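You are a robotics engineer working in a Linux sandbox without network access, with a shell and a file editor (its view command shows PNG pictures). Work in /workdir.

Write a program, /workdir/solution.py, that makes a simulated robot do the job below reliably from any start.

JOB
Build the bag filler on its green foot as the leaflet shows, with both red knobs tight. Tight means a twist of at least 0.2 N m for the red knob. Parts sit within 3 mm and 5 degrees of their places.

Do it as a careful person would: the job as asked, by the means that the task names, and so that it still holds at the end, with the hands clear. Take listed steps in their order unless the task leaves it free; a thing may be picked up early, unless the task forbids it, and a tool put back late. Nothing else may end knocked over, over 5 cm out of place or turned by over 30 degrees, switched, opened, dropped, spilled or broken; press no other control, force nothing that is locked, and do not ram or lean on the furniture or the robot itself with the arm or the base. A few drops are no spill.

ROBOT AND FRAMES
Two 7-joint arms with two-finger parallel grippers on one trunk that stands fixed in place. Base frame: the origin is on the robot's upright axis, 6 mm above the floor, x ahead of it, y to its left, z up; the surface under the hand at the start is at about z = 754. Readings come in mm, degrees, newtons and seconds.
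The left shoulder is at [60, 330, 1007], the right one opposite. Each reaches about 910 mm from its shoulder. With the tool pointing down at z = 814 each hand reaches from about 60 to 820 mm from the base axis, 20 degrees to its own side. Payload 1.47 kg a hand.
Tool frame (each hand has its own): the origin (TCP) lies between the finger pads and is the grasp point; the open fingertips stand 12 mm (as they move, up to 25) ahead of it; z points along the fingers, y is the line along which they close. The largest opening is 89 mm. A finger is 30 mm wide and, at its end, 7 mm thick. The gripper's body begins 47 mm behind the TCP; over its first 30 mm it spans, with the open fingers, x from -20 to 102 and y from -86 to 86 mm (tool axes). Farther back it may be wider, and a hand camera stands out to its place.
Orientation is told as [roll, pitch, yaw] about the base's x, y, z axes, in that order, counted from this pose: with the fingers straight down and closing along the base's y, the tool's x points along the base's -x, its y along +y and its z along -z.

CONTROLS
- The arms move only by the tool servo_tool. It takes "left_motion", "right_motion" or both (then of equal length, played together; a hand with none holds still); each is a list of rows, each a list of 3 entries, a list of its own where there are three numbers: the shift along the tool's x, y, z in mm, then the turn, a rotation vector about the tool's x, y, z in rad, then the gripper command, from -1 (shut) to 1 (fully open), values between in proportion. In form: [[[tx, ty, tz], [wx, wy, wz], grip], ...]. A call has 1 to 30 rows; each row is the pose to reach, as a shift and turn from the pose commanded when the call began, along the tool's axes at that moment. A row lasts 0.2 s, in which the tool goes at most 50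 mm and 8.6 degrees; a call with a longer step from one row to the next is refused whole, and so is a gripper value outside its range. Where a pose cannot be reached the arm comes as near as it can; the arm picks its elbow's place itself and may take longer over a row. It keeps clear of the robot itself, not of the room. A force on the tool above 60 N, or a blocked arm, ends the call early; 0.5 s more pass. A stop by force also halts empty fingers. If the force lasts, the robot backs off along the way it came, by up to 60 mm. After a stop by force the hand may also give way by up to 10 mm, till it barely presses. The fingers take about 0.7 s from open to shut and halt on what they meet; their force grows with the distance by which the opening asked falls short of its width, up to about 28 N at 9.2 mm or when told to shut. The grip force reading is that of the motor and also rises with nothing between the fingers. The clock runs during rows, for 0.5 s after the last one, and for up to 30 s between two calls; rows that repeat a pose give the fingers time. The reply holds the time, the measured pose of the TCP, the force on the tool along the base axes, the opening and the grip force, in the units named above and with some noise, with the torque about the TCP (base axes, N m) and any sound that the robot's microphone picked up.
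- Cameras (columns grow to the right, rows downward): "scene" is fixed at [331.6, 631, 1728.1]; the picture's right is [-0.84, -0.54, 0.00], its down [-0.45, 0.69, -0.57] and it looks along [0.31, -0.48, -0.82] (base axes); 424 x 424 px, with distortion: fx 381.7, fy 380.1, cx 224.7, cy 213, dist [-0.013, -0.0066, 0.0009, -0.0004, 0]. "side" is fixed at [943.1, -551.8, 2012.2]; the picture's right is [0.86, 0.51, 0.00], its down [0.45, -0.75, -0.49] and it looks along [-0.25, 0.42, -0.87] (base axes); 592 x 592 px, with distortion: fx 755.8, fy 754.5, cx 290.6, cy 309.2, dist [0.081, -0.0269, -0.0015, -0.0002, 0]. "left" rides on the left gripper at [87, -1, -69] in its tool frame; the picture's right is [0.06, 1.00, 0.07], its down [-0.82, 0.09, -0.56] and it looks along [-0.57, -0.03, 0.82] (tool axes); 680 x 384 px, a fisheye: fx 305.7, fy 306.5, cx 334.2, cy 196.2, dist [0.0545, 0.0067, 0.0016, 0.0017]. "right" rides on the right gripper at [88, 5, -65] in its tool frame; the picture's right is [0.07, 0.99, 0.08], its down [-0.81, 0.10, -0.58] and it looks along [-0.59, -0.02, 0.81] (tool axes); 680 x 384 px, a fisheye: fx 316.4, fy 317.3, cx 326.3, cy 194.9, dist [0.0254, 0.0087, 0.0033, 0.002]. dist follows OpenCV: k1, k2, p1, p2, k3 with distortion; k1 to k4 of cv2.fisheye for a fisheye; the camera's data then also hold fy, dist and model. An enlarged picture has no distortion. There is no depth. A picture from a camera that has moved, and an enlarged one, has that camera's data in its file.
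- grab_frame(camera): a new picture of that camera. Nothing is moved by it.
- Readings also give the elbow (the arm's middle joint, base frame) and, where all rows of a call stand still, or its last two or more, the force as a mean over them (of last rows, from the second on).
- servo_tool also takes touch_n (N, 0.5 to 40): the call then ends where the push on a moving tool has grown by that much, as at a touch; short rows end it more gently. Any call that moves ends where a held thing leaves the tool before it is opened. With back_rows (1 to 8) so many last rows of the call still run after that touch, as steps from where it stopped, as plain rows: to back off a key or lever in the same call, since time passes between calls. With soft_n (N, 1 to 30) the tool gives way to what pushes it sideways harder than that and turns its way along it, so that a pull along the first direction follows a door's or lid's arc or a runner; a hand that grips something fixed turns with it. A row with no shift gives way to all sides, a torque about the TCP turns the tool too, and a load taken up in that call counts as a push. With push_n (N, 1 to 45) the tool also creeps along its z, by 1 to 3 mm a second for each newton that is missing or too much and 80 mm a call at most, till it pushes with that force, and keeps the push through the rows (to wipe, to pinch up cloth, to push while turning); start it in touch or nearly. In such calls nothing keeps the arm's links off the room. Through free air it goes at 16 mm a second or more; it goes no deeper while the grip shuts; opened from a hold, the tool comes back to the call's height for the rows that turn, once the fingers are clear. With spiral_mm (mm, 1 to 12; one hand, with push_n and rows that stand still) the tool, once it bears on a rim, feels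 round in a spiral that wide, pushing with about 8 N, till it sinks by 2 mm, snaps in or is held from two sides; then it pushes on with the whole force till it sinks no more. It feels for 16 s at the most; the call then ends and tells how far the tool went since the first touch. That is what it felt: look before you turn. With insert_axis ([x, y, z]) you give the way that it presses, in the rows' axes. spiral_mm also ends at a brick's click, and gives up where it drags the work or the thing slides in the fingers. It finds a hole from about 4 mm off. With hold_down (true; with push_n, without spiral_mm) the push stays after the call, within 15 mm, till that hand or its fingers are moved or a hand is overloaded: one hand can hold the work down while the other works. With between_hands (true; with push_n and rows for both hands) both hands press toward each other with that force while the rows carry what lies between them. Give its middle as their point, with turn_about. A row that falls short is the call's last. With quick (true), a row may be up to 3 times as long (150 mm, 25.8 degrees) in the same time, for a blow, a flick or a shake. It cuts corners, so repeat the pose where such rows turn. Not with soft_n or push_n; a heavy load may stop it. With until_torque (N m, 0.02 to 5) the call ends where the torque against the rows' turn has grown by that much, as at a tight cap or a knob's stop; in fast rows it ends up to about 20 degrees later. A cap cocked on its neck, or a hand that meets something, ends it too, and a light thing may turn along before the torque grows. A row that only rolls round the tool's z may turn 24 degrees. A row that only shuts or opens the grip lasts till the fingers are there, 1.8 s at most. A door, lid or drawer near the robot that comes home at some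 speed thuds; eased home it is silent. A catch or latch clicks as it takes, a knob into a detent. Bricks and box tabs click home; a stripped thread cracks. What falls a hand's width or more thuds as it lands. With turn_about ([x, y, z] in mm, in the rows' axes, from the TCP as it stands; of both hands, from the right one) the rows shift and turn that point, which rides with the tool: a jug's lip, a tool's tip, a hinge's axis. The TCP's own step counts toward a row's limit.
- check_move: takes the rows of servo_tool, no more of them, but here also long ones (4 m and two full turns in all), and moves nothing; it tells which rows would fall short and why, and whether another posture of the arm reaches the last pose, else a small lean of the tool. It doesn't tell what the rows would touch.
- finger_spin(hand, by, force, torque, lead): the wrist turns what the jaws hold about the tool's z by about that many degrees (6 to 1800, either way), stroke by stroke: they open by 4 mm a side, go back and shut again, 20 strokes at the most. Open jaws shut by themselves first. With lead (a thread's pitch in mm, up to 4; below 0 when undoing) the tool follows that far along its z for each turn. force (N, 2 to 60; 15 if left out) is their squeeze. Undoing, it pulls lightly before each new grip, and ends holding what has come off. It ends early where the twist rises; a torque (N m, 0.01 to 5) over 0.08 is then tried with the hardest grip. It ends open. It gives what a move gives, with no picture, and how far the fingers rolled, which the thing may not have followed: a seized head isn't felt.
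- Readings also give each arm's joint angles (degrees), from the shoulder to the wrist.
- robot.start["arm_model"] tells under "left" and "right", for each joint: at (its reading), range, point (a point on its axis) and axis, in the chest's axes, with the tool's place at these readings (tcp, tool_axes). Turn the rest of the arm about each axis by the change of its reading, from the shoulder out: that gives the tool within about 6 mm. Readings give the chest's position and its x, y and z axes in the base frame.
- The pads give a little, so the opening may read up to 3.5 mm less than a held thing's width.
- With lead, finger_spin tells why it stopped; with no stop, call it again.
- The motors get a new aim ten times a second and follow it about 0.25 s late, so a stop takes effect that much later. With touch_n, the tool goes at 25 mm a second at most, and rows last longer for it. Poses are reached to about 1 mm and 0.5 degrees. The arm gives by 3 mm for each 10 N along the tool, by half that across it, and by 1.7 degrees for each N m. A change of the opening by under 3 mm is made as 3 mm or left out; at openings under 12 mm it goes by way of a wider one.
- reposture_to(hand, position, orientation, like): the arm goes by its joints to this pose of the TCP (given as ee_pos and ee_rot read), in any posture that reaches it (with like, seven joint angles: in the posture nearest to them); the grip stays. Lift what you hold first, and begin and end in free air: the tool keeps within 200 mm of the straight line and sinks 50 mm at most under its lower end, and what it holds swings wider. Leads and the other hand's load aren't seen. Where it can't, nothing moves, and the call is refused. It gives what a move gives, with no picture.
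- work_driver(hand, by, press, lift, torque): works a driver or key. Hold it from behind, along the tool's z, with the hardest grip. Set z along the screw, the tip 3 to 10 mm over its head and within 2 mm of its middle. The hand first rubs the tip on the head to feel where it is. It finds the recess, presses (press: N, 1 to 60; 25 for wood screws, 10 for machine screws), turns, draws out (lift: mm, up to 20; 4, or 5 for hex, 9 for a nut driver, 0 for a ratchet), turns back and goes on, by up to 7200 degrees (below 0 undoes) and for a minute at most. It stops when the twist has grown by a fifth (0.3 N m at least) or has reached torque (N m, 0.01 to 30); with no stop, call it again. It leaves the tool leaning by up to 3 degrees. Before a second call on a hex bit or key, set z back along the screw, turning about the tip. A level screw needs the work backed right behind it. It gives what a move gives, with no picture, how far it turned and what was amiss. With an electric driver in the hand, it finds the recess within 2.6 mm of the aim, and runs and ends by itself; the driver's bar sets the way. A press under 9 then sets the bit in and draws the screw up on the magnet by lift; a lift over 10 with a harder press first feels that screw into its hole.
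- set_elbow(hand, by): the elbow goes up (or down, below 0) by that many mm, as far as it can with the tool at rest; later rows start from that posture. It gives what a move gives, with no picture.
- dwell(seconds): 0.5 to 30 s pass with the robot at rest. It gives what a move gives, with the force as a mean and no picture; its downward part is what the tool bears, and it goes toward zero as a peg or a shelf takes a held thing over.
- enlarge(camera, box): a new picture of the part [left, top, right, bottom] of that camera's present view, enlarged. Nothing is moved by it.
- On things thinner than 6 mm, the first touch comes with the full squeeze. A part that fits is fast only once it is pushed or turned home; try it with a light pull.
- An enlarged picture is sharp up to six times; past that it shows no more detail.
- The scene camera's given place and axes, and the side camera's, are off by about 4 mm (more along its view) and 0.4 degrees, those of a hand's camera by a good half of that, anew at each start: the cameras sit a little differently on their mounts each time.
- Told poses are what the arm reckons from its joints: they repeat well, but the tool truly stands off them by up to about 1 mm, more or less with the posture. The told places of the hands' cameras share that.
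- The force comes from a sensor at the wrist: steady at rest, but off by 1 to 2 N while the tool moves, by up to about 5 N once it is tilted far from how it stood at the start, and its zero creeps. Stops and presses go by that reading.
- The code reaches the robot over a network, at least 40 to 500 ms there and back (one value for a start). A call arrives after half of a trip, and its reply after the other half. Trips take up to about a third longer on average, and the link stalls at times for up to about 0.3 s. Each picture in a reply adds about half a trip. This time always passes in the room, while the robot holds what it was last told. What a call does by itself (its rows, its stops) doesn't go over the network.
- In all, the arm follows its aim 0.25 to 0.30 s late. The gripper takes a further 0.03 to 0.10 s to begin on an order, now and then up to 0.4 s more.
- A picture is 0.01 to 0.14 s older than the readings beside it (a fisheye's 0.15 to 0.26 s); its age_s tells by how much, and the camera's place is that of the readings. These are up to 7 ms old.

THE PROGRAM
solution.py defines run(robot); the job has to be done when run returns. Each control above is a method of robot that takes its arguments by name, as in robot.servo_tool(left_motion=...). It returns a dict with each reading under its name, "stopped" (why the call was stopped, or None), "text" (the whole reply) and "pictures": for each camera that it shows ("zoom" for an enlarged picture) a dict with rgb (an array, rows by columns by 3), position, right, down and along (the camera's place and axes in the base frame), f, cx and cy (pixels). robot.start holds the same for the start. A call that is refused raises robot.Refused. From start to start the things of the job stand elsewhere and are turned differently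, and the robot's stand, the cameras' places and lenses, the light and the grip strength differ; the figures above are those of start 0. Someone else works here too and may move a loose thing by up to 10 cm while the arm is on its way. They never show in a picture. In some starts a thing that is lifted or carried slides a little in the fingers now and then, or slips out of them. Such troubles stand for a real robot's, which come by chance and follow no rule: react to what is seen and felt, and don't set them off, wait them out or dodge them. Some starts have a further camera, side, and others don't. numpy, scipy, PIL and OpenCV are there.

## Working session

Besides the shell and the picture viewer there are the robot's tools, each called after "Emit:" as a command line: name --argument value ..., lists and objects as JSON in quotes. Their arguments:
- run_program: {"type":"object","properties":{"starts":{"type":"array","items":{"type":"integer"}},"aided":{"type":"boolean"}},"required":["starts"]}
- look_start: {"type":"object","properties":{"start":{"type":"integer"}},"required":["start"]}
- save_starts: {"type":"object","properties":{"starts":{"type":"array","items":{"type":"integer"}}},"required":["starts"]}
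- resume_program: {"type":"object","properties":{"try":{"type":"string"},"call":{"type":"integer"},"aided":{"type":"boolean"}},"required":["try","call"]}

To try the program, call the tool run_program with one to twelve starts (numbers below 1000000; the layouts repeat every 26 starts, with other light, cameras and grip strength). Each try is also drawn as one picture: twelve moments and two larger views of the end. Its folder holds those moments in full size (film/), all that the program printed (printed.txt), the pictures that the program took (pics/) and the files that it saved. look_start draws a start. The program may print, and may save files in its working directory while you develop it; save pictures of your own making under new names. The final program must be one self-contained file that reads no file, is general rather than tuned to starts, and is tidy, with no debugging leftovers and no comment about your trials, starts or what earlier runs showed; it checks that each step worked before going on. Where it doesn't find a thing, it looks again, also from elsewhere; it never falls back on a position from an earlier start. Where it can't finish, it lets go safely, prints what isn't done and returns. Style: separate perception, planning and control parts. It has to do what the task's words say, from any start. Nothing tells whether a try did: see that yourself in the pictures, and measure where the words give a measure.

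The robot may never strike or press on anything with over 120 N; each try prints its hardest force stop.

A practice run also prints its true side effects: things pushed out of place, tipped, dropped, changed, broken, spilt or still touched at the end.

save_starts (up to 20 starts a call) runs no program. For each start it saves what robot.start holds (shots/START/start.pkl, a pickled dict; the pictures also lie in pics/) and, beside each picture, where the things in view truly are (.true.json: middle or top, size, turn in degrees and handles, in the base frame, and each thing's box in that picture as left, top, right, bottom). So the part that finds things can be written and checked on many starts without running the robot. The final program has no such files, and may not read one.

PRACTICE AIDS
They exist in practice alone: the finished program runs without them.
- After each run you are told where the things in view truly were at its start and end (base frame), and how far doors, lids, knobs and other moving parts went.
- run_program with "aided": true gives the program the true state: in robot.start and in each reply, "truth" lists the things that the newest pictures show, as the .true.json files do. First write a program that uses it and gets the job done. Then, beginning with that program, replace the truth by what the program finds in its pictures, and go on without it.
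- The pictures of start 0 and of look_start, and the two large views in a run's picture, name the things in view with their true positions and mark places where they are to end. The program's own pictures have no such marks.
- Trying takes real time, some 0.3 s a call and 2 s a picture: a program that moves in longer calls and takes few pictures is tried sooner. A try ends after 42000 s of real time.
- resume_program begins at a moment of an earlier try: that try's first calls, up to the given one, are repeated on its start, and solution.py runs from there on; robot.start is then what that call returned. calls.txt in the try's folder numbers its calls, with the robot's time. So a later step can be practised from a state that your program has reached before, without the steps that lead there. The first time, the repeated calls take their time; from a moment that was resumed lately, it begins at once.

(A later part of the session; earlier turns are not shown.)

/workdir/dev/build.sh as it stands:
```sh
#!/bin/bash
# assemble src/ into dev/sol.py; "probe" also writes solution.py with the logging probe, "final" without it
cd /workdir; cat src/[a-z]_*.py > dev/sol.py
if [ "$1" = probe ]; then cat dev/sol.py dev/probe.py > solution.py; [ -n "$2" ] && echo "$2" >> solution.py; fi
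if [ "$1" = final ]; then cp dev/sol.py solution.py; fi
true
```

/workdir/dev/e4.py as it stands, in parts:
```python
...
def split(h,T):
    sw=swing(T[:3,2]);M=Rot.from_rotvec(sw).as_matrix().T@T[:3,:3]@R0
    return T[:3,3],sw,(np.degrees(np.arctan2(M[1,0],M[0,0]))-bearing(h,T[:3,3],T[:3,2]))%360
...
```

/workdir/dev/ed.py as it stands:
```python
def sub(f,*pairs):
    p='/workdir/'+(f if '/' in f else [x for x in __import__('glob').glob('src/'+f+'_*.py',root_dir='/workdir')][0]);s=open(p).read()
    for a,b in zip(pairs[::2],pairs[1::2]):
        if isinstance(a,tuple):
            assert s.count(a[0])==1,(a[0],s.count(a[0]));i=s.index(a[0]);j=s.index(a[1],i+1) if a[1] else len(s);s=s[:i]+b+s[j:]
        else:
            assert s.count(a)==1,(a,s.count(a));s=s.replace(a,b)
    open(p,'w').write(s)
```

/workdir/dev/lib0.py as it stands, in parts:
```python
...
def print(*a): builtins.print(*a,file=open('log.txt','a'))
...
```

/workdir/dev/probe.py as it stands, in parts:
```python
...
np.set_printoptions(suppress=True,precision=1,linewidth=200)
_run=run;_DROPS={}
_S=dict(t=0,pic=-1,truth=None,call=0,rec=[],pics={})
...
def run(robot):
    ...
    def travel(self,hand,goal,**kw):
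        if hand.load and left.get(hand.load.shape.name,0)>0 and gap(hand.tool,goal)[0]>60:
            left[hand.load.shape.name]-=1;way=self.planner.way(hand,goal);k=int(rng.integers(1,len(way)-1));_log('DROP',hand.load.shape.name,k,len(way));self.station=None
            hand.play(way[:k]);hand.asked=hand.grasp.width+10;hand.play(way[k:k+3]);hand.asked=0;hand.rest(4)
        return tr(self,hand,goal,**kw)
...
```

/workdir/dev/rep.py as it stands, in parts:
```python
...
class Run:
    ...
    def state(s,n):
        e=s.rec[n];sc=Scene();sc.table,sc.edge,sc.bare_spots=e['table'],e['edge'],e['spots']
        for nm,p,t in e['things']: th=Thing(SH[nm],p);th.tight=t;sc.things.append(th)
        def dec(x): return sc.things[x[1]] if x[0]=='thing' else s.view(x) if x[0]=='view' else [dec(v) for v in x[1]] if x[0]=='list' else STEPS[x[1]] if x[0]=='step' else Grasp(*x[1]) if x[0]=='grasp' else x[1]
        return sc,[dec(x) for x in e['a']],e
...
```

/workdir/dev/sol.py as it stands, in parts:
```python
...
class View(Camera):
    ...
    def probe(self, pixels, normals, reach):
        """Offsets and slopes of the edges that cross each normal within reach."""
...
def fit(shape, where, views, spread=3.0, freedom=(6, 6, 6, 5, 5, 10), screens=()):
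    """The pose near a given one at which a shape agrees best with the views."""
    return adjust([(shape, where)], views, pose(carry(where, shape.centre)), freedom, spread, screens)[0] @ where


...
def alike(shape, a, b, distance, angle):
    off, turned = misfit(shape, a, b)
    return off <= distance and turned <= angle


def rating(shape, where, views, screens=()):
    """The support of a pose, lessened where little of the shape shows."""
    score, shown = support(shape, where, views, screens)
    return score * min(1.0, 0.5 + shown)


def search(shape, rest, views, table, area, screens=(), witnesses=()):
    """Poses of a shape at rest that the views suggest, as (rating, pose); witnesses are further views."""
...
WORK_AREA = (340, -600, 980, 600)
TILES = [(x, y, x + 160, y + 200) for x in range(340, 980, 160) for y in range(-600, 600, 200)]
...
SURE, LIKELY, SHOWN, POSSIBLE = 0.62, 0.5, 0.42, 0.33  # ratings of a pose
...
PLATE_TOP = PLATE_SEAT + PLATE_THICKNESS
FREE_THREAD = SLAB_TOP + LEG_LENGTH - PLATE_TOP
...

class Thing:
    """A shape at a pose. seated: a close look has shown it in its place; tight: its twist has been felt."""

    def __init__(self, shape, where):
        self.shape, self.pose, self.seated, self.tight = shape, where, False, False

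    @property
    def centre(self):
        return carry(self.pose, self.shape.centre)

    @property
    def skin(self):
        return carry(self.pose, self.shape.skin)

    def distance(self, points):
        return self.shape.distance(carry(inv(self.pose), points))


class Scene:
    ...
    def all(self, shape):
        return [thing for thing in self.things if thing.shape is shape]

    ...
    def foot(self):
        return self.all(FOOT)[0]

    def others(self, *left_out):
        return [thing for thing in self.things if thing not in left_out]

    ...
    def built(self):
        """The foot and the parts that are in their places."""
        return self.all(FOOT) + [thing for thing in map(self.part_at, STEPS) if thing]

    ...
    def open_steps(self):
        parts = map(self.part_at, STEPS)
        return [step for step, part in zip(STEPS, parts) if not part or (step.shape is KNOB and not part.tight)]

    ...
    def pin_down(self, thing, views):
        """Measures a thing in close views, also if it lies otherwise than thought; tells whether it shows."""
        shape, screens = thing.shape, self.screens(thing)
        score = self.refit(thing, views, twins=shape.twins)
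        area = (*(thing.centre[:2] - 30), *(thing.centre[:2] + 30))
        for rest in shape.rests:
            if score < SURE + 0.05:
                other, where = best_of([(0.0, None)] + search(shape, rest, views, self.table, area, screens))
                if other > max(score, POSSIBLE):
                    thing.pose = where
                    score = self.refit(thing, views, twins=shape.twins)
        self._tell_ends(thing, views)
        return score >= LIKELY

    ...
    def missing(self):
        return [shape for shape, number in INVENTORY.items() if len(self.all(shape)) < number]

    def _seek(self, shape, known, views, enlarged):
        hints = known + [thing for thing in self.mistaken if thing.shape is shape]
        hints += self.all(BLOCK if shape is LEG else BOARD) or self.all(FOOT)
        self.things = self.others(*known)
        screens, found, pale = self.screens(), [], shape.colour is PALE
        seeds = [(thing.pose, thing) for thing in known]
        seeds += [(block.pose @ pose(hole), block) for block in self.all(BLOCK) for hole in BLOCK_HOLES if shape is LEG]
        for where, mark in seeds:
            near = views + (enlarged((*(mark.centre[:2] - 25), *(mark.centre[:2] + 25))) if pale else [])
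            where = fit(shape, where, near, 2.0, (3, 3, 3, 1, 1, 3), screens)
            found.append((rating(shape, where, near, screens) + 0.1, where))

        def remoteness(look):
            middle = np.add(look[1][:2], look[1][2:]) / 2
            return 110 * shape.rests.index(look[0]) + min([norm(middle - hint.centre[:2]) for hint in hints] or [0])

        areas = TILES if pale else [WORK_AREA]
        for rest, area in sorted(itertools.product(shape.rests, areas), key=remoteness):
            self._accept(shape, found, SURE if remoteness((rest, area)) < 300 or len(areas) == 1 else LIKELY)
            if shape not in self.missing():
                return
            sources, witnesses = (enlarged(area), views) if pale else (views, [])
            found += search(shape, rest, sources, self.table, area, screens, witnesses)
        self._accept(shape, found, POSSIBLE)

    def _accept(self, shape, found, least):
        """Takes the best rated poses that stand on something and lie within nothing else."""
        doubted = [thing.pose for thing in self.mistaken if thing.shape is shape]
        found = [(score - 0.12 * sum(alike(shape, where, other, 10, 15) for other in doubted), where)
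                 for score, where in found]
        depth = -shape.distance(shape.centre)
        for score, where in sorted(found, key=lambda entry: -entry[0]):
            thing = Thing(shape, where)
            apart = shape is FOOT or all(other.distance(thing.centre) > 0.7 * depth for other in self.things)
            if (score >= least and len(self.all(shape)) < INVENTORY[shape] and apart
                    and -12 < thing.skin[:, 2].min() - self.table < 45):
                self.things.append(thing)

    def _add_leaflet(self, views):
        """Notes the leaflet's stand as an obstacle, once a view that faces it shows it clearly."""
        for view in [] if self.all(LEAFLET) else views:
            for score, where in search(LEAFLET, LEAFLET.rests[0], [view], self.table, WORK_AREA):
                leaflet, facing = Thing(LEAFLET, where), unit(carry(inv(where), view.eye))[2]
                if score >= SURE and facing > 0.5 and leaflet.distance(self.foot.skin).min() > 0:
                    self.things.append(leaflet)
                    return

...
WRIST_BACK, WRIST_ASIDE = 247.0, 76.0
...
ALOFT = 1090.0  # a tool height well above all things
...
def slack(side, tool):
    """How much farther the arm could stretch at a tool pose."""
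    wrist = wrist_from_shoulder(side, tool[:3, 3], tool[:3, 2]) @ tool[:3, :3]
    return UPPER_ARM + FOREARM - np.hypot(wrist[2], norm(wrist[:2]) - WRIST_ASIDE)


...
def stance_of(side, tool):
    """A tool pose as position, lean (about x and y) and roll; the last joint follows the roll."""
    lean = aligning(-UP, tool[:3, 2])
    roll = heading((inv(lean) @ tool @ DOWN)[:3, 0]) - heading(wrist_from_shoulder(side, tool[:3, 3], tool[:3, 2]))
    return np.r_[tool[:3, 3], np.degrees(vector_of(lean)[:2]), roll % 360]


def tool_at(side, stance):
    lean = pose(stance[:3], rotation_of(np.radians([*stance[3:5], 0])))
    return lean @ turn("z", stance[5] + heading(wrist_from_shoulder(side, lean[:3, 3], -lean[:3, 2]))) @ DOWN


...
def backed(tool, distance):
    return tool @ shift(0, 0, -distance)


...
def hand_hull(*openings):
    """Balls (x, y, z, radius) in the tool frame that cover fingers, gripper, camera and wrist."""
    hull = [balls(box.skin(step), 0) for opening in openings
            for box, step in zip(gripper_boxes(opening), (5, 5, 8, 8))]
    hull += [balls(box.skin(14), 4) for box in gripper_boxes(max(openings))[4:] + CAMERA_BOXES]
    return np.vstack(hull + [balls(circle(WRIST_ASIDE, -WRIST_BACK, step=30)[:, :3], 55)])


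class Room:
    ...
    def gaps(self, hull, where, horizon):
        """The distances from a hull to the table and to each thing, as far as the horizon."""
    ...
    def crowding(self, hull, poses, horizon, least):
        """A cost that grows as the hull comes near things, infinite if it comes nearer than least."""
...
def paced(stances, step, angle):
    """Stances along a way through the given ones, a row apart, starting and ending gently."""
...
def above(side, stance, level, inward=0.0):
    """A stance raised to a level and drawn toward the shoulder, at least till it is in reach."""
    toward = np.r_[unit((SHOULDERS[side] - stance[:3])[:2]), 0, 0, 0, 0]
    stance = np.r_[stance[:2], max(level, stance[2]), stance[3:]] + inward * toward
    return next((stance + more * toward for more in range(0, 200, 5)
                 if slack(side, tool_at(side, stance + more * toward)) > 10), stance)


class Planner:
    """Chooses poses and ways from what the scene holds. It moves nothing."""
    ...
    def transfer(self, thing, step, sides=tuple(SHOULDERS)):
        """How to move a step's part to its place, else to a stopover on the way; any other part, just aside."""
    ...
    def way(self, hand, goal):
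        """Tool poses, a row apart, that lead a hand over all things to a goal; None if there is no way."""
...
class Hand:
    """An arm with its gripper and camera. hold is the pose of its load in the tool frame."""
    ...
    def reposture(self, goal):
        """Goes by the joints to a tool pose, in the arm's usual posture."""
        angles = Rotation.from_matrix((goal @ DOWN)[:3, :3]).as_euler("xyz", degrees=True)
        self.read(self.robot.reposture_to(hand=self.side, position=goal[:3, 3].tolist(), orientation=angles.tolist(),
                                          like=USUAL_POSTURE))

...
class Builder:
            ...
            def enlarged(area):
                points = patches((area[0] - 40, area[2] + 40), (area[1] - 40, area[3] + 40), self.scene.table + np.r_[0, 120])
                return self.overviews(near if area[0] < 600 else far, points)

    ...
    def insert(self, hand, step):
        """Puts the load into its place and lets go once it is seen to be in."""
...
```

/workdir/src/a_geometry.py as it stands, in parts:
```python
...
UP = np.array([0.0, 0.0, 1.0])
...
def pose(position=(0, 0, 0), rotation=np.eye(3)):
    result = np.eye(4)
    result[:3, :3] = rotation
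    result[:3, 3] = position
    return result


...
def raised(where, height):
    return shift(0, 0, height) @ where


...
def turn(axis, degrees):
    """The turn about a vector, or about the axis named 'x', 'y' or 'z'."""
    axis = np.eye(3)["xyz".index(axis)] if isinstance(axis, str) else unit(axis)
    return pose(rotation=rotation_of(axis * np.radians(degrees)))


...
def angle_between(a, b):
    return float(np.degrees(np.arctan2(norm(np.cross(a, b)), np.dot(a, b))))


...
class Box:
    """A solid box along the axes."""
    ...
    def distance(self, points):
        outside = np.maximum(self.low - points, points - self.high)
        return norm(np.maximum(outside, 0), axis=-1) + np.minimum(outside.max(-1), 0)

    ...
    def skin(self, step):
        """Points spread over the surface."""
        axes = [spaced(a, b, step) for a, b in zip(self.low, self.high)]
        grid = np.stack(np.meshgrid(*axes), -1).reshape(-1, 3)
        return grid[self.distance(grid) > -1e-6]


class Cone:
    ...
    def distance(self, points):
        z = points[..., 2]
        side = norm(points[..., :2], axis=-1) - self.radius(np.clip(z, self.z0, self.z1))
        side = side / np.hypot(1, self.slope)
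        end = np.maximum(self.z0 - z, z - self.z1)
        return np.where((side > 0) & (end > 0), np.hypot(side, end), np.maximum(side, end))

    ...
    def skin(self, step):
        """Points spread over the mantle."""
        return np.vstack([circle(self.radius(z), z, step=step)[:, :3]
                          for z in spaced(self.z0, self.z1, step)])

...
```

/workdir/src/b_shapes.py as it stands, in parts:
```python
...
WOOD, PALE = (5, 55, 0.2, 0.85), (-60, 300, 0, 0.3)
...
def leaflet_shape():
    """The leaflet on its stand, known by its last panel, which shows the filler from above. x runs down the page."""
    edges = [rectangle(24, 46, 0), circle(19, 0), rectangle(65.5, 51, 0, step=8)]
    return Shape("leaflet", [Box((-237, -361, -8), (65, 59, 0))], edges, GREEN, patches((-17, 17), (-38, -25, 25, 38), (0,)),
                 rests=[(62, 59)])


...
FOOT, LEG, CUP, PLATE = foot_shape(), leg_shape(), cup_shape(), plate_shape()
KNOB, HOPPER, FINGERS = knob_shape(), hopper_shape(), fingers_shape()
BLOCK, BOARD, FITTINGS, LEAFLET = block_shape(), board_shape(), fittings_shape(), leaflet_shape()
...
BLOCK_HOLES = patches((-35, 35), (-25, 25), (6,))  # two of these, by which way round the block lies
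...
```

```bash
cd /workdir && python3 - <<'E'
import sys;sys.path.insert(0,'dev')
from ed import sub
sub('b','Box((-237, -361, -8), (65, 59, 0))','Box((-237, -361, -60), (65, 59, 0))')
sub('d','''            if score < SURE + 0.05:
''','''            if score < SURE + 0.05 or angle_between(UP, thing.pose[:3, 2]) > 8:
''',
('    def _seek(self','    def _add_leaflet'),'''    def _seek(self, shape, known, views, enlarged):
        """Finds the things of a shape: where they were or belong, else anywhere on the table or on what is built."""
        hints = known + [thing for thing in self.mistaken if thing.shape is shape]
        hints += self.all(BLOCK if shape is LEG else BOARD) or self.all(FOOT)
        self.things = self.others(*known)
        screens, found, pale = self.screens(), [], shape.colour is PALE
        seeds = [(thing.pose, thing) for thing in known]
        seeds += [(block.pose @ pose(hole), block) for block in self.all(BLOCK) for hole in BLOCK_HOLES if shape is LEG]
        seeds += [(raised(self.foot.pose @ pose(step.place), height), self.foot) for step in self.open_steps()[:2]
                  for height in (0, FREE_THREAD) if step.shape is shape]
        for where, mark in seeds:
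            near = views + (enlarged(square(mark.centre, 25)) if pale and mark.shape is not FOOT else [])
            where = fit(shape, where, near, 2.0, (3, 3, 3, 1, 1, 3), screens)
            found.append((rating(shape, where, near, screens) + 0.1, where))

        def remoteness(look):
            middle = np.add(look[1][:2], look[1][2:]) / 2
            return 110 * shape.rests.index(look[0]) + min([norm(middle - hint.centre[:2]) for hint in hints] or [0])

        looks = sorted(itertools.product(shape.rests, TILES if pale else [WORK_AREA]), key=remoteness)
        if shape in (PLATE, KNOB, HOPPER) and len(self.built()) > 2:
            looks += [((tilt, height + PLATE_TOP), square(self.foot.centre, 100)) for tilt, height in shape.rests]
        for rest, area in looks:
            self._accept(shape, found, LIKELY if pale and remoteness((rest, area)) >= 300 else SURE)
            if shape not in self.missing():
                return
            sources, witnesses = (enlarged(area), views) if pale else (views, [])
            found += search(shape, rest, sources, self.table, area, self.screens(), witnesses)
        self._accept(shape, found, POSSIBLE)

    def _accept(self, shape, found, least):
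        """Takes the best rated poses that rest on something and lie within nothing else."""
        doubted = [thing.pose for thing in self.mistaken if thing.shape is shape]
        found = [(score - 0.12 * sum(alike(shape, where, other, 10, 15) for other in doubted), where)
                 for score, where in found]
        for score, where in sorted(found, key=lambda entry: -entry[0]):
            if score >= least and shape in self.missing() and self._plausible(Thing(shape, where)):
                self.things.append(Thing(shape, where))

    def _plausible(self, thing):
        height, depth = thing.skin[:, 2].min() - self.table, -thing.shape.distance(thing.shape.centre)
        borne = height < 45 or any(part.distance(thing.skin).min() < 6 for part in self.built())
        apart = (all(other.distance(thing.centre) > 0.7 * depth for other in self.things)
                 and all(leaflet.distance(thing.skin).min() > -10 for leaflet in self.all(LEAFLET)))
        return height > -12 and borne and (apart or thing.shape is FOOT)

''','''        area = (*(thing.centre[:2] - 30), *(thing.centre[:2] + 30))
''','''        area = square(thing.centre, 30)
''','''class Thing:''','''def square(middle, half):
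    return (*(middle[:2] - half), *(middle[:2] + half))


class Thing:''')
E
dev/build.sh; cd dev; cat > p2.py <<'E'
from rep import *
import types
for a in sys.argv[1:]:
    d,n,side=a.split(':');R=Run(d);sc,a,e=R.state(int(n));sc.pin_down(*a);th=a[0]
    P=Planner(sc);st=sc.open_steps()[0];p=P.transfer(th,st,[side]);tool=a[1][-1].tool
    print(d,n,th.centre,angle_between(UP,th.pose[:3,2]),p and (p.cost,p.stopover is not None))
    if not p: continue
    h=types.SimpleNamespace(side=side,tool=tool,stance=stance_of(side,tool),opening=p.grasp.opening,load=None)
    goal=backed(p.tool,p.grasp.approach);w=P.way(h,goal);print(' way',w and len(w),h.stance,stance_of(side,goal),slack(side,goal))
    room=P.room();hull=hand_hull(round(h.opening))
    for nm,T in(('start',tool),('goal',goal)): print(' ',nm,[(round(g.min()),(sc.things+[sc.foot])[g.argmin()].shape.name) for g in [room.gaps(hull,tool_at(side,above(side,stance_of(side,T),T[2,3]+z)),30) for z in (0,20,40,80,120,200)]])
E
python3 p2.py 022_start151:184:left 022_start153:104:right 022_start153:117:left 022_start149:118:right
```

```text
022_start151 184 [ 644.45 -144.45  798.81] 69.10387373341331 (np.float64(10.024708296021778), False)
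 way None [ 603.3  -118.4   981.2    -9.56  -11.63  284.52] [676.93 -55.34 835.41 -39.99   8.42 142.93] 35.87840865683722
  start [(30, 'leaflet'), (30, 'leaflet'), (30, 'leaflet'), (30, 'leaflet'), (30, 'leaflet'), (30, 'leaflet')]
  goal [(9, 'plate'), (3, 'plate'), (15, 'plate'), (30, 'leaflet'), (30, 'leaflet'), (30, 'leaflet')]
022_start153 104 [ 668.33 -192.51  769.96] 51.29297910049562 (np.float64(16.812146633495246), False)
 way None [ 668.9  -192.5   854.6    -0.17   -0.15  144.9 ] [ 661.16 -148.6   805.61  -50.62   -8.27   66.18] 39.65723773629895
  start [(30, 'leaflet'), (30, 'leaflet'), (30, 'leaflet'), (30, 'leaflet'), (30, 'leaflet'), (30, 'leaflet')]
  goal [(8, 'plate'), (1, 'plate'), (-3, 'plate'), (5, 'knob'), (21, 'knob'), (30, 'leaflet')]
022_start153 117 [ 668.13 -193.36  770.73] 52.35107396493961 (np.float64(13.112801772513492), True)
 way None [ 639.8  -169.7   905.2    -9.6   -11.42  214.9 ] [ 661.66 -156.71  818.64  -36.78   -6.49  130.52] 50.298157542971694
  start [(30, 'leaflet'), (30, 'leaflet'), (30, 'leaflet'), (30, 'leaflet'), (30, 'leaflet'), (30, 'leaflet')]
  goal [(6, 'plate'), (3, 'plate'), (5, 'knob'), (20, 'knob'), (30, 'leaflet'), (30, 'leaflet')]
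022_start149 118 [580.53  64.78 765.83] 179.07421330675945 (np.float64(76.93056884471389), True)
 way 38 [581.4   64.6  898.6   -0.16  -0.15 250.1 ] [535.71  89.12 806.22 -28.52 -52.17  89.48] 124.11029706397164
  start [(26, 'plate'), (28, 'plate'), (30, 'leaflet'), (30, 'leaflet'), (30, 'leaflet'), (30, 'leaflet')]
  goal [(10, 'leg block'), (27, 'leg block'), (30, 'leaflet'), (30, 'leaflet'), (30, 'leaflet'), (30, 'leaflet')]
```

```bash
cd /workdir && python3 - <<'E'
import sys;sys.path.insert(0,'dev')
from ed import sub
sub('e','''CAMERA_BOXES =''','''PARKING = {"left": np.array([330.0, 500.0, ALOFT]), "right": np.array([330.0, -500.0, ALOFT])}
CAMERA_BOXES =''','''    if spare < 8 or lean > 61:
        return np.inf
''','''    other_hand = PARKING[side][:2] * (1, -1)
    if spare < 8 or lean > 61 or min(norm(tool[:2, 3] - back * tool[:2, 2] - other_hand) for back in (0, WRIST_BACK)) < 300:
        return np.inf
''','0 if easy, infinite if out of reach."""','0 if easy, infinite if out of reach or near the other, parked hand."""',
'''        levels = np.arange(min(start[2], end[2]) + 30, 1170, 45)
        ways = [[start, end]] + [[start, above(side, start, level, inward), above(side, end, level), end]
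                                 for inward in (0, 60) for level in levels]
''','''
        def in_the_open(stance):
            """The stance, or one a step aside if something hangs over the hand there."""
            for length, direction in [(0, 0), *itertools.product((20, 45), range(0, 360, 45))]:
                aside = stance + np.r_[length * turn("z", direction)[:3, 0], 0, 0, 0]
                climb = paced([stance, aside, above(side, aside, aside[2] + 180)], 12, 9)
                if room.crowding(hull, [tool_at(side, step) for step in climb], 10, least) < np.inf:
                    return aside
            return stance

        foot, head = in_the_open(start), in_the_open(end)
        ways = [[start, end]] + [[start, foot, above(side, foot, level, inward), above(side, head, level), head, end]
                                 for inward in (0, 60) for level in np.arange(min(start[2], end[2]) + 30, 1170, 45)]
''')
sub('e','''        foot, head = in_the_open(start), in_the_open(end)
        ways = [[start, end]] + [[start, foot, above(side, foot, level, inward), above(side, head, level), head, end]
''','''        first, last = in_the_open(start), in_the_open(end)
        ways = [[start, end]] + [[start, first, above(side, first, level, inward), above(side, last, level), last, end]
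''')
sub('f','np.array([390, 400 * hand.sign, ALOFT, 0, 0, 180])','np.r_[PARKING[hand.side], 0, 0, 180]')
E
dev/build.sh; cd dev; python3 p2.py 022_start151:184:left 022_start153:104:right 022_start153:117:left | grep way; cat t3.py mc.py; time python3 t3.py | cut -c1-200
```

```text
 way 33 [ 603.3  -118.4   981.2    -9.56  -11.63  284.52] [676.93 -55.34 835.41 -39.99   8.42 142.93] 35.87840865683722
 way 26 [ 668.9  -192.5   854.6    -0.17   -0.15  144.9 ] [ 661.16 -148.6   805.61  -50.62   -8.27   66.18] 39.65723773629895
 way 23 [ 639.8  -169.7   905.2    -9.6   -11.42  214.9 ] [ 661.66 -156.71  818.64  -36.78   -6.49  130.52] 50.298157542971694
from data import *
from multiprocessing import Pool
def true_scene(tr):
    S=Scene();S.table=[t for t in tr if 'foot' in t['name']][0]['foot_top_z'][0]
    for t in tr:
        if t['name'] in NAMES:
            sh,cz=NAMES[t['name']]
            if any(norm(carry(o.pose,[0,0,cz])-t['centre'])<8 for o in S.all(sh)): continue
            T=pose(t['centre'])@turn('z',t['yaw'])@turn('y',t['tilt'] if t['tilt']>20 else 0)@shift(0,0,-cz);S.things.append(Thing(sh,T))
            if sh is BOARD: S.things.append(Thing(FITTINGS,T))
    S.edge=pose(S.foot.pose[:3,3]-[335,0,0]);S.bare_spots=[s for s in np.array(patches(range(380,700,30),range(-450,451,30),(S.table,))) if carry(inv(S.edge),s)[0]>90]
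    return S
def job(s):
    S=true_scene(truth(s));P=Planner(S);t0=time.time();out=f'{s}:'
    if S.missing(): return out+' missing '+str([m.name for m in S.missing()])
    for _ in range(3):
        w=P.tow()
        if not w: break
        S.foot.pose=w.tools[-1]@inv(w.tools[0])@S.foot.pose;out+=f' tow {w.side[0]}{5*len(w.tools)}/{w.cost:.0f}'
    out+=f' foot {S.foot.centre[:2].round()} {wrapped(heading(S.foot.pose[:3,0]),180):.0f}'
    for st in STEPS:
        for _ in range(3):
            pl=[(P.transfer(t,st),t) for t in S.loose(st.shape)];p,t=min(pl,key=lambda e:e[0].cost if e[0] else 1e9)
            if not p: out+=f' {st.shape.name} NONE';t.pose=S.target(st);break
            out+=f' | {st.shape.name} {p.side[0]} {angle_between(-UP,p.grasp.tool[:3,2]):.0f} c{p.cost:.0f}'+('' if p.stopover is None else ' RELAY')
            t.pose=S.target(st) if p.stopover is None else p.stopover
            if p.stopover is None: break
    return out+f' {time.time()-t0:.0f}s'
if __name__=='__main__':
    for o in Pool(2).imap(job,range(26)): print(o,flush=True)
from t3 import *
import sys
shape={'h':HOPPER,'c':CUP,'l':LEG,'k':KNOB,'p':PLATE}[sys.argv[1]];tilt=float(sys.argv[2]);xr=(float(sys.argv[3]),float(sys.argv[4]));N=int(sys.argv[5])
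def one(i):
    rng=np.random.default_rng(i);s=int(rng.integers(26));S=true_scene(truth(s));P=Planner(S)
    if S.missing(): return None
    for _ in range(3):
        w=P.tow()
        if not w: break
        S.foot.pose=w.tools[-1]@inv(w.tools[0])@S.foot.pose
    for st in STEPS:
        t=S.loose(st.shape)[0]
        if st.shape is shape: break
        t.pose=S.target(st)
    while True:
        x,y,yaw=rng.uniform(*xr),rng.uniform(-400,300),rng.uniform(0,360)
        w=shape.resting(x,y,S.table,(tilt,0),yaw);t.pose=raised(w,S.table-carry(w,shape.skin)[:,2].min())
        if all(o.distance(t.skin).min()>3 for o in S.others(t)): break
    t0=time.time();p=P.transfer(t,st)
    return (round(x),round(y),round(yaw),None if not p else round(p.cost),p and p.stopover is not None,round(time.time()-t0))
r=[o for o in Pool(2).imap(one,range(N)) if o]
print(len(r),'none',sum(o[3] is None for o in r),'relay',sum(bool(o[4]) for o in r),'detour',sum((o[3] or 0)>30 for o in r),'maxtime',max(o[5] for o in r));print(sorted(o[:3] for o in r if o[3] is None))
0: tow r190/2 foot [543.  -0.] -1 | leg l 0 c0 | leg l 0 c0 | cup r 0 c0 | plate r 0 c6 | knob l 0 c3 | knob l 0 c3 | hopper r 0 c0 2s
1: tow l160/2 foot [561.  -2.] 22 | leg l 0 c0 | leg l 0 c0 | cup r 0 c0 | plate r 0 c2 | knob l 0 c3 | knob l 0 c3 | hopper r 0 c0 2s
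2: tow l185/2 foot [468. -95.] -8 | leg l 0 c0 | leg l 0 c0 | cup r 0 c0 | plate r 0 c6 | knob r 0 c3 | knob l 0 c3 | hopper r 0 c0 2s
3: missing ['hopper board']
4: tow l275/5 foot [546. -26.] 19 | leg l 0 c0 | leg l 0 c0 | cup r 30 c5 | plate r 0 c2 | knob l 0 c3 | knob l 0 c3 | hopper r 0 c0 2s
5: tow l135/2 foot [ 434. -123.] -15 | leg l 0 c0 | leg l 0 c0 | cup r 0 c0 | plate r 0 c7 | knob r 0 c3 | knob r 0 c3 | hopper r 0 c0 3s
6: missing ['hopper board']
7: tow l205/2 foot [ 449. -145.] 13 | leg l 0 c0 | leg l 0 c0 | cup r 0 c0 | plate r 0 c10 | knob r 0 c3 | knob l 0 c3 | hopper r 0 c0 3s
8: missing ['hopper board']
9: tow l105/1 foot [578.  66.] 8 | leg l 0 c0 | leg l 0 c0 | cup r 0 c0 | plate l 0 c2 | knob l 0 c3 | knob l 0 c3 | hopper r 0 c0 2s
10: tow l130/2 foot [560.  40.] -6 | leg l 0 c0 | leg l 0 c0 | cup r 122 c18 RELAY | cup l 58 c7 | plate r 0 c2 | knob l 0 c3 | knob l 0 c3 | hopper r 0 c0 6s
11: missing ['hopper board']
12: missing ['leg block']
13: tow l35/1 foot [531.  20.] -29 | leg l 0 c0 | leg l 0 c0 | cup r 0 c0 | plate r 0 c2 | knob l 0 c3 | knob l 0 c3 | hopper r 0 c0 2s
14: tow l105/1 foot [513. -23.] -16 | leg l 0 c0 | leg l 0 c0 | cup r 0 c0 | plate r 0 c2 | knob r 0 c3 | knob l 0 c3 | hopper r 0 c0 2s
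15: missing ['hopper board']
16: tow l130/2 foot [ 440. -140.] 2 | leg l 0 c0 | leg l 0 c0 | cup r 0 c0 | plate r 0 c2 | knob r 0 c3 | knob r 0 c3 | hopper r 58 c7 3s
17: missing ['hopper board']
18: tow l140/2 foot [547.   4.] -2 | leg l 0 c0 | leg l 0 c0 | cup r 0 c0 | plate r 0 c2 | knob l 0 c3 | knob l 0 c3 | hopper r 0 c0 2s
19: tow l80/1 foot [554. -32.] 25 | leg l 0 c0 | leg l 0 c0 | cup r 0 c0 | plate r 0 c4 | knob l 0 c3 | knob l 0 c3 | hopper r 0 c0 2s
20: missing ['hopper board']
21: missing ['hopper board']
22: missing ['leg block', 'hopper board']
23: tow r230/5 foot [515. -31.] -32 | leg l 0 c0 | leg l 15 c1 | cup r 0 c0 | plate r 0 c2 | knob r 0 c3 | knob l 0 c3 | hopper r 0 c0 2s
24: tow l100/1 foot [584.  54.] 36 | leg l 0 c0 | leg l 0 c0 | cup r 45 c8 | plate r 0 c7 | knob l 0 c3 | knob l 0 c3 | hopper l 20 c6 3s
25: tow r90/1 foot [ 605. -174.] 14 | leg r 15 c1 | leg l 15 c1 | cup r 0 c0 | plate r 0 c5 | knob r 0 c3 | knob r 0 c3 | hopper r 0 c0 2s
real	0m20.589s
user	0m38.686s
sys	0m0.125s
```

```bash
cd /workdir && python3 - <<'E'
import sys;sys.path.insert(0,'dev')
from ed import sub
sub('dev/probe.py','_run=run;_DROPS={}','_run=run;_DROPS={};_END=False','k=int(rng.integers(1,len(way)-1));','k=len(way)-int(rng.integers(0,3)) if _END else int(rng.integers(1,len(way)-1));way=way[:k]+[way[k-1]]*3 if _END else way;')
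E
dev/build.sh probe "_DROPS=dict(leg=1,cup=1,plate=1,knob=2,hopper=1);_END=True"
```

```text
(no output)
```

Emit:
run_program --starts '[145,149,154,155]' --aided true

```text
start 145: the program ran to its end; ended at 1567 s after 589 calls; force stops 0; side effects: none; picture: runs/023_start145/film.png
truly, at the start (base frame, mm): green filler foot middle [662.0, 52.0, 783.0], turned -22.0 degrees; square leg middle [597.0, 274.0, 841.0], turned 6.0 degrees; square leg middle [602.0, 204.0, 841.0], turned -87.0 degrees; white bag cup middle [776.0, -245.0, 822.0], turned -69.0 degrees; green bridge plate middle [704.0, -209.0, 787.0], turned -115.0 degrees; orange hopper middle [866.0, -141.0, 821.0], turned 180.0 degrees; red knob middle [550.0, 251.0, 795.0], turned 5.0 degrees; red knob middle [549.0, 188.0, 795.0], turned -49.0 degrees; leg block middle [574.0, 237.0, 774.0], turned -86.0 degrees; hopper board middle [768.0, -196.0, 787.0], turned -90.0 degrees
truly, at the end (base frame, mm): green filler foot middle [573.0, 61.0, 783.0], turned -6.0 degrees; square leg middle [493.0, 70.0, 847.0], turned 83.0 degrees; square leg middle [653.0, 52.0, 847.0], turned -97.0 degrees; white bag cup middle [573.0, 62.0, 826.0], turned -92.0 degrees; green bridge plate middle [573.0, 60.0, 906.0], turned 174.0 degrees; orange hopper middle [573.0, 60.0, 925.0], turned 6.0 degrees; red knob middle [493.0, 70.0, 922.0], turned -159.0 degrees; red knob middle [653.0, 52.0, 922.0], turned 21.0 degrees; amber tab packet middle [449.0, 742.0, 774.0], turned 114.0 degrees; clear tab packet middle [475.0, 776.0, 797.0], turned -75.0 degrees; bag filler leaflet middle [709.0, 509.0, 897.0], turned -75.0 degrees; clear five-packet tub middle [497.0, 764.0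, 779.0], turned -66.0 degrees; clear tab packet middle [499.0, 765.0, 774.0], turned -66.0 degrees
truly, parts that move: carton flap turns from 0 (shut) to 80 (open) degrees: -0.1 at the start, -0.1 to -0.1 on the way, -0.1 at the end; right goods cupboard door turns from 0 (shut) to 100 (open) degrees: 0 at the start, 0 to 0 on the way, 0 at the end; kitchen scale tare button slides from 0 (shut) to 2 (open) mm: -0 at the start, -0 to -0 on the way, -0 at the end
Trouble: the leg slipped out of the fingers
Trouble: the cup slipped out of the fingers
Trouble: the plate slipped out of the fingers
Trouble: the knob slipped out of the fingers
Trouble: the knob slipped out of the fingers
Trouble: the knob has moved
Trouble: the hopper slipped out of the fingers
The bag filler is built and both knobs are tight.

start 149: the program ran to its end; ended at 1208 s after 419 calls; force stops 0; side effects: none; picture: runs/023_start149/film.png
truly, at the start (base frame, mm): green filler foot middle [622.0, -3.0, 775.0], turned 31.0 degrees; square leg middle [549.0, 216.0, 833.0], turned 1.0 degrees; square leg middle [543.0, 146.0, 833.0], turned 85.0 degrees; white bag cup middle [701.0, -333.0, 814.0], turned -26.0 degrees; green bridge plate middle [575.0, -270.0, 779.0], turned 136.0 degrees; orange hopper middle [761.0, -160.0, 805.0], turned -20.0 degrees; red knob middle [504.0, 202.0, 787.0], turned -76.0 degrees; red knob middle [504.0, 127.0, 787.0], turned 78.0 degrees; leg block middle [521.0, 183.0, 766.0], turned -95.0 degrees; hopper board middle [653.0, -275.0, 779.0], turned -92.0 degrees; bag filler leaflet middle [705.0, 439.0, 889.0], turned -82.0 degrees
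truly, at the end (base frame, mm): green filler foot middle [556.0, -28.0, 775.0], turned 25.0 degrees; square leg middle [629.0, 6.0, 839.0], turned 24.0 degrees; square leg middle [484.0, -61.0, 839.0], turned 23.0 degrees; white bag cup middle [556.0, -28.0, 818.0], turned 43.0 degrees; green bridge plate middle [557.0, -28.0, 898.0], turned -155.0 degrees; orange hopper middle [556.0, -27.0, 917.0], turned -60.0 degrees; red knob middle [484.0, -61.0, 914.0], turned 59.0 degrees; red knob middle [629.0, 6.0, 914.0], turned -158.0 degrees; white counting dish middle [474.0, -619.0, 772.0], turned -101.0 degrees; amber tab packet middle [495.0, 702.0, 766.0], turned 105.0 degrees; clear tab packet middle [527.0, 730.0, 789.0], turned -85.0 degrees; clear five-packet tub middle [546.0, 715.0, 771.0], turned -75.0 degrees; clear tab packet middle [549.0, 716.0, 766.0], turned -75.0 degrees; bag filler leaflet middle [705.0, 439.0, 889.0], turned -82.0 degrees
truly, parts that move: carton flap turns from 0 (shut) to 80 (open) degrees: -0.1 at the start, -0.1 to -0.1 on the way, -0.1 at the end; kitchen scale tare button slides from 0 (shut) to 2 (open) mm: -0 at the start, -0 to -0 on the way, -0 at the end
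Trouble: the leg slipped out of the fingers
Trouble: the plate slipped out of the fingers
Trouble: the knob slipped out of the fingers
Trouble: the knob slipped out of the fingers
Trouble: the hopper slipped out of the fingers
The bag filler is built and both knobs are tight.

start 154: the program ran to its end; ended at 1149 s after 430 calls; force stops 0; side effects: none; picture: runs/023_start154/film.png
truly, at the start (base frame, mm): green filler foot middle [661.0, 110.0, 780.0], turned 36.0 degrees; square leg middle [636.0, 327.0, 838.0], turned -170.0 degrees; square leg middle [644.0, 258.0, 838.0], turned 101.0 degrees; white bag cup middle [879.0, -176.0, 811.0], turned 118.0 degrees; green bridge plate middle [668.0, -164.0, 780.0], turned -41.0 degrees; orange hopper middle [839.0, -26.0, 793.0], turned 103.0 degrees; red knob middle [575.0, 328.0, 792.0], turned -71.0 degrees; red knob middle [586.0, 278.0, 792.0], turned -97.0 degrees; hopper board middle [745.0, -164.0, 785.0], turned -95.0 degrees; leg block middle [615.0, 290.0, 772.0], turned -84.0 degrees
truly, at the end (base frame, mm): green filler foot middle [584.0, 58.0, 780.0], turned 36.0 degrees; square leg middle [519.0, 11.0, 844.0], turned 125.0 degrees; square leg middle [648.0, 106.0, 844.0], turned 125.0 degrees; white bag cup middle [584.0, 58.0, 823.0], turned -106.0 degrees; green bridge plate middle [584.0, 59.0, 904.0], turned 36.0 degrees; orange hopper middle [584.0, 59.0, 922.0], turned 96.0 degrees; red knob middle [519.0, 11.0, 919.0], turned 126.0 degrees; red knob middle [648.0, 106.0, 919.0], turned 126.0 degrees; white counting dish middle [588.0, -532.0, 778.0], turned -61.0 degrees
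truly, parts that move: carton flap turns from 0 (shut) to 80 (open) degrees: -0.1 at the start, -0.1 to -0.1 on the way, -0.1 at the end
Trouble: the leg slipped out of the fingers
Trouble: the plate slipped out of the fingers
Trouble: the knob slipped out of the fingers
Trouble: the knob slipped out of the fingers
Trouble: the hopper slipped out of the fingers
The bag filler is built and both knobs are tight.

start 155: the program ran to its end; ended at 403 s after 205 calls; force stops 0; side effects: none; picture: runs/023_start155/film.png
truly, at the start (base frame, mm): green filler foot middle [686.0, -152.0, 787.0], turned 7.0 degrees; square leg middle [661.0, 53.0, 846.0], turned 95.0 degrees; square leg middle [666.0, -17.0, 846.0], turned -84.0 degrees; white bag cup middle [668.0, -483.0, 826.0], turned 76.0 degrees; green bridge plate middle [597.0, -409.0, 792.0], turned 82.0 degrees; orange hopper middle [727.0, -404.0, 828.0], turned -121.0 degrees; red knob middle [613.0, 29.0, 799.0], turned -126.0 degrees; red knob middle [601.0, -23.0, 799.0], turned -28.0 degrees; hopper board middle [666.0, -427.0, 792.0], turned -116.0 degrees; leg block middle [638.0, 16.0, 779.0], turned -86.0 degrees
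truly, at the end (base frame, mm): green filler foot middle [491.0, -45.0, 787.0], turned -61.0 degrees; square leg middle [468.0, 102.0, 778.0], turned -96.0 degrees; square leg middle [530.0, -115.0, 852.0], turned -61.0 degrees; white bag cup middle [668.0, -483.0, 826.0], turned 76.0 degrees; green bridge plate middle [597.0, -409.0, 792.0], turned 82.0 degrees; orange hopper middle [727.0, -404.0, 828.0], turned -121.0 degrees; red knob middle [613.0, 29.0, 799.0], turned -126.0 degrees; red knob middle [602.0, -23.0, 799.0], turned -28.0 degrees; white counting dish middle [360.0, -744.0, 785.0], turned -72.0 degrees
truly, parts that move: carton flap turns from 0 (shut) to 80 (open) degrees: -0.1 at the start, -0.1 to -0.1 on the way, -0.1 at the end; left goods cupboard door turns from 0 (shut) to 100 (open) degrees: 15.6 at the start, 15.6 to 15.6 on the way, 15.6 at the end
Trouble: the leg slipped out of the fingers
Trouble: the left hand did not get to its goal: it fell short
Trouble: it found no way there; nothing moved
Trouble: it found no way there; nothing moved
Trouble: it found no way there; nothing moved
Trouble: it found no way there; nothing moved
Trouble: it found no way there; nothing moved
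Trouble: it found no way there; nothing moved
Trouble: it found no way there; nothing moved
Trouble: it found no way there; nothing moved
Trouble in clearing the hands: it found no way there; nothing moved
Not done: second leg, cup, bridge plate, first knob, second knob, hopper
```

```bash
cd /workdir && n=$(grep -E "TROUBLE.*fell short" runs/023_start155/log.txt | head -1| sed 's/.*s #\([0-9]*\).*/\1/'); V=1 W=200 dev/lg 023_start155 $((n-14)) $((n+6)) | grep -v "^ *[a-z ']*@" | grep -v refit_mounted; V=1 W=200 dev/lg 023_start155 | tail -6
```

```text
337s #167 . l 20 [484.0 199.8 909.8] [0.0 0.0 -164.3] F [0.5 0.3 -0.2] [-0.04 0.08 -0.01] w 88.8 J [35. 62. 6.] 
338s #168 . l 2 [484.1 199.6 909.9] [0.0 0.0 -162.1] F [0.5 0.4 -0.4] [-0.06 0.07 0.0] w 88.8 J [35. 62. 8.] 
338s #169 =refit[24] pic61 0.78 0s leg@[481.6 200.4 777.6] tilt 90.4 err [-1.4 -0.6 -0.4] (90) moved 1.4 4.9
338s #169 =pin_down[23] pic61 1.0 4s leg@[481.6 200.4 777.6] tilt 90.4 err [-1.4 -0.6 -0.4] (90) moved 1.4 4.9
338s #169 > pick left leg cost 9.5 lean 58 at [22.9 0. 88.7] open 44 relay False 
343s #170 . l 2 [484.6 200.1 909.7] [0.0 0.0 -161.7] F [0.3 0.0 -0.2] [0.0 0.03 0.01] w 44.3 J [36. 62. 8.] 
346s #171 . l 12 [440.7 207.7 836.6] [6.6 32.4 -179.2] F [0.8 0.3 -0.5] [-0.06 0.07 -0.03] w 44.3 J [110. 3. -72.] 
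346s #172 =refit[25] pic62 0.74 0s leg@[481.7 200.3 777.5] tilt 90.4 err [-1.3 -0.7 -0.5] (90) moved 0.1 0.1
349s #173 . l 7 {touch_n: 5} [456.1 205.5 811.8] [6.6 32.4 -179.2] F [0.6 0.5 -0.3] [-0.07 0.04 -0.04] w 44.3 J [117. 12. -74.] 
350s #174 . l 4 {touch_n: 5} [461.7 203.0 803.8] [6.6 32.4 -179.2] F [0.6 0.7 -0.5] [-0.09 0.04 -0.06] w 44.3 J [118. 15. -74.] 
351s #175 . l 2 {touch_n: 5} [463.6 203.5 800.1] [6.6 32.4 -179.2] F [0.8 0.6 -0.5] [-0.1 0.07 -0.06] w 44.3 J [119. 16. -74.] 
353s #176 . l 2 [463.6 203.5 800.1] [6.6 32.5 -179.2] F [0.6 0.4 -0.4] [-0.11 0.04 -0.06] w 19.1 J [119. 16. -74.] 
356s #177 . l 13 {touch_n: 12} [463.8 203.8 855.2] [6.6 32.4 -179.2] F [0.7 0.5 -1.5] [-0.08 0.06 -0.05] w 19.1 J [107. -12. -77.] 
356s #178 =refit_held[26] pic63 1.04 0s leg@[481.8 200.6 832.7] tilt 90.6 err [-1.2 -0.4 -0.3] (90) moved 0.2 0.6
356s #178 > insert left leg
356s #178 > aim left leg 
361s #179 . l 23 [439.8 70.1 928.8] [-39.7 -31.7 79.3] F [1.4 0.8 -1.5] [-0.05 0.09 -0.01] w 19.1 J [87. -95. -175.] {left hand out of reach approached as far as the arm can: row 21 (row 21: joint 6 7
362s #180 . l 7 [439.6 70.1 929.1] [-39.7 -31.6 79.4] F [0.5 0.5 -0.6] [-0.07 0.11 -0.03] w 19.1 J [89. -92. -175.] {left hand out of reach approached as far as the arm can: row 1 (row 1: joint 7 at i
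362s #180 TROUBLE the left hand did not get to its goal: it fell short
365s #181 . l 11 [438.7 69.4 1090.3] [-48.6 7.6 118.4] F [0.7 0.7 -0.8] [-0.09 0.11 -0.04] w 19.1 J [111. -86. -149.] 
365s #182 !! reposture_to Refused(it found no way there; nothing moved)
366s #183 . l 4 [438.8 69.5 1090.3] [-48.7 7.6 118.4] F [0.8 0.6 -0.8] [-0.08 0.11 -0.02] w 19.1 J [111. -86. -149.] 
366s #184 !! reposture_to Refused(it found no way there; nothing moved)
368s #185 . l 4 [438.8 69.5 1090.3] [-48.7 7.6 118.4] F [0.7 0.5 -0.7] [-0.07 0.12 -0.02] w 19.1 J [111. -86. -149.] 
368s #186 !! reposture_to Refused(it found no way there; nothing moved)
392s #201 . l 22 {touch_n: 3} [440.1 70.1 822.2] [-48.6 8.0 118.4] F [1.0 0.5 -0.4] [-0.09 0.13 0.0] w 18.9 J [87. -78. -106.] stopped in row 10 (left hand): the force on the tool changed by as much a
394s #202 . l 2 [439.5 70.6 822.0] [-48.6 8.0 118.4] F [1.1 0.5 0.3] [-0.08 0.14 -0.01] w 43.7 J [87. -78. -106.] 
396s #203 . l 5 [408.8 58.3 850.1] [-48.6 8.0 118.4] F [1.2 0.4 0.3] [-0.06 0.15 0.02] w 43.7 J [94. -77. -107.] 
398s #204 . l 9 [408.7 57.5 1090.2] [-49.1 4.5 115.6] F [0.8 0.8 0.1] [-0.11 0.08 -0.06] w 43.7 J [115. -85. -152.] 
403s #205 . repost l 0 {hand: left position: [330.0 500.0 1090.0] orientation: [0.0 -1.2722218725854067e-14 -147.80426606528675] like: [0 -20 0 110 0 85 0]} [329.7 500.2 1090.5] [0.0 -0.1 -147.6] F [0
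403s #205 END
```

```bash
cd /workdir && sed -n 179,184p runs/023_start155/calls.txt | cut -c1-150; cat dev/sol.py > solution.py; cat >> solution.py <<'E'
def run(robot):
    h=Hand(robot,'left')
    for name,goal in [(f'here z{z} roll{r}',tool_at('left',np.r_[h.stance[:2],z,0,0,r])) for z in (1090,1000) for r in (180,110,250)]+[(f'mid z{z} roll{r}',tool_at('left',np.r_[520,250,z,0,0,r])) for z in (1090,1000) for r in (180,110,250)]:
        try:
            h.reposture(goal);print(name,'ok',h.stance.round(),h.wound,h.opening);break
        except robot.Refused as e: print(name,e)
E
```

```text
179 361.1 s servo_tool
180 361.9 s servo_tool
181 364.7 s servo_tool
182 366.2 s servo_tool
183 367.6 s servo_tool
184 369.1 s servo_tool
```

Emit:
resume_program --try "023_start155" --call 181

```text
start 155: the program ran to its end; ended at 366 s after 13 calls; force stops 0; side effects: fl leg0 is still touched; picture: runs/024_start155/film.png
truly, at the start (base frame, mm): green filler foot middle [686.0, -152.0, 787.0], turned 7.0 degrees; square leg middle [661.0, 53.0, 846.0], turned 95.0 degrees; square leg middle [666.0, -17.0, 846.0], turned -84.0 degrees; white bag cup middle [668.0, -483.0, 826.0], turned 76.0 degrees; green bridge plate middle [597.0, -409.0, 792.0], turned 82.0 degrees; orange hopper middle [727.0, -404.0, 828.0], turned -121.0 degrees; red knob middle [613.0, 29.0, 799.0], turned -126.0 degrees; red knob middle [601.0, -23.0, 799.0], turned -28.0 degrees; hopper board middle [666.0, -427.0, 792.0], turned -116.0 degrees; leg block middle [638.0, 16.0, 779.0], turned -86.0 degrees
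truly, at the end (base frame, mm): green filler foot middle [491.0, -45.0, 787.0], turned -61.0 degrees; square leg middle [462.0, 75.0, 1073.0], turned 63.0 degrees; square leg middle [530.0, -115.0, 852.0], turned -61.0 degrees; white bag cup middle [668.0, -483.0, 826.0], turned 76.0 degrees; green bridge plate middle [597.0, -409.0, 792.0], turned 82.0 degrees; orange hopper middle [727.0, -404.0, 828.0], turned -121.0 degrees; red knob middle [613.0, 29.0, 799.0], turned -126.0 degrees; red knob middle [602.0, -23.0, 799.0], turned -28.0 degrees; leg block middle [638.0, 16.0, 779.0], turned -86.0 degrees; white counting dish middle [360.0, -744.0, 785.0], turned -72.0 degrees
truly, parts that move: carton flap turns from 0 (shut) to 80 (open) degrees: -0.1 at the start, -0.1 to -0.1 on the way, -0.1 at the end; left goods cupboard door turns from 0 (shut) to 100 (open) degrees: 15.6 at the start, 15.6 to 15.6 on the way, 15.6 at the end
here z1090 roll180 it found no way there; nothing moved
here z1090 roll110 it found no way there; nothing moved
here z1090 roll250 it found no way there; nothing moved
here z1000 roll180 it found no way there; nothing moved
here z1000 roll110 it found no way there; nothing moved
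here z1000 roll250 it found no way there; nothing moved
mid z1090 roll180 it found no way there; nothing moved
mid z1090 roll110 it found no way there; nothing moved
mid z1090 roll250 it found no way there; nothing moved
mid z1000 roll180 it found no way there; nothing moved
mid z1000 roll110 it found no way there; nothing moved
mid z1000 roll250 it found no way there; nothing moved
```

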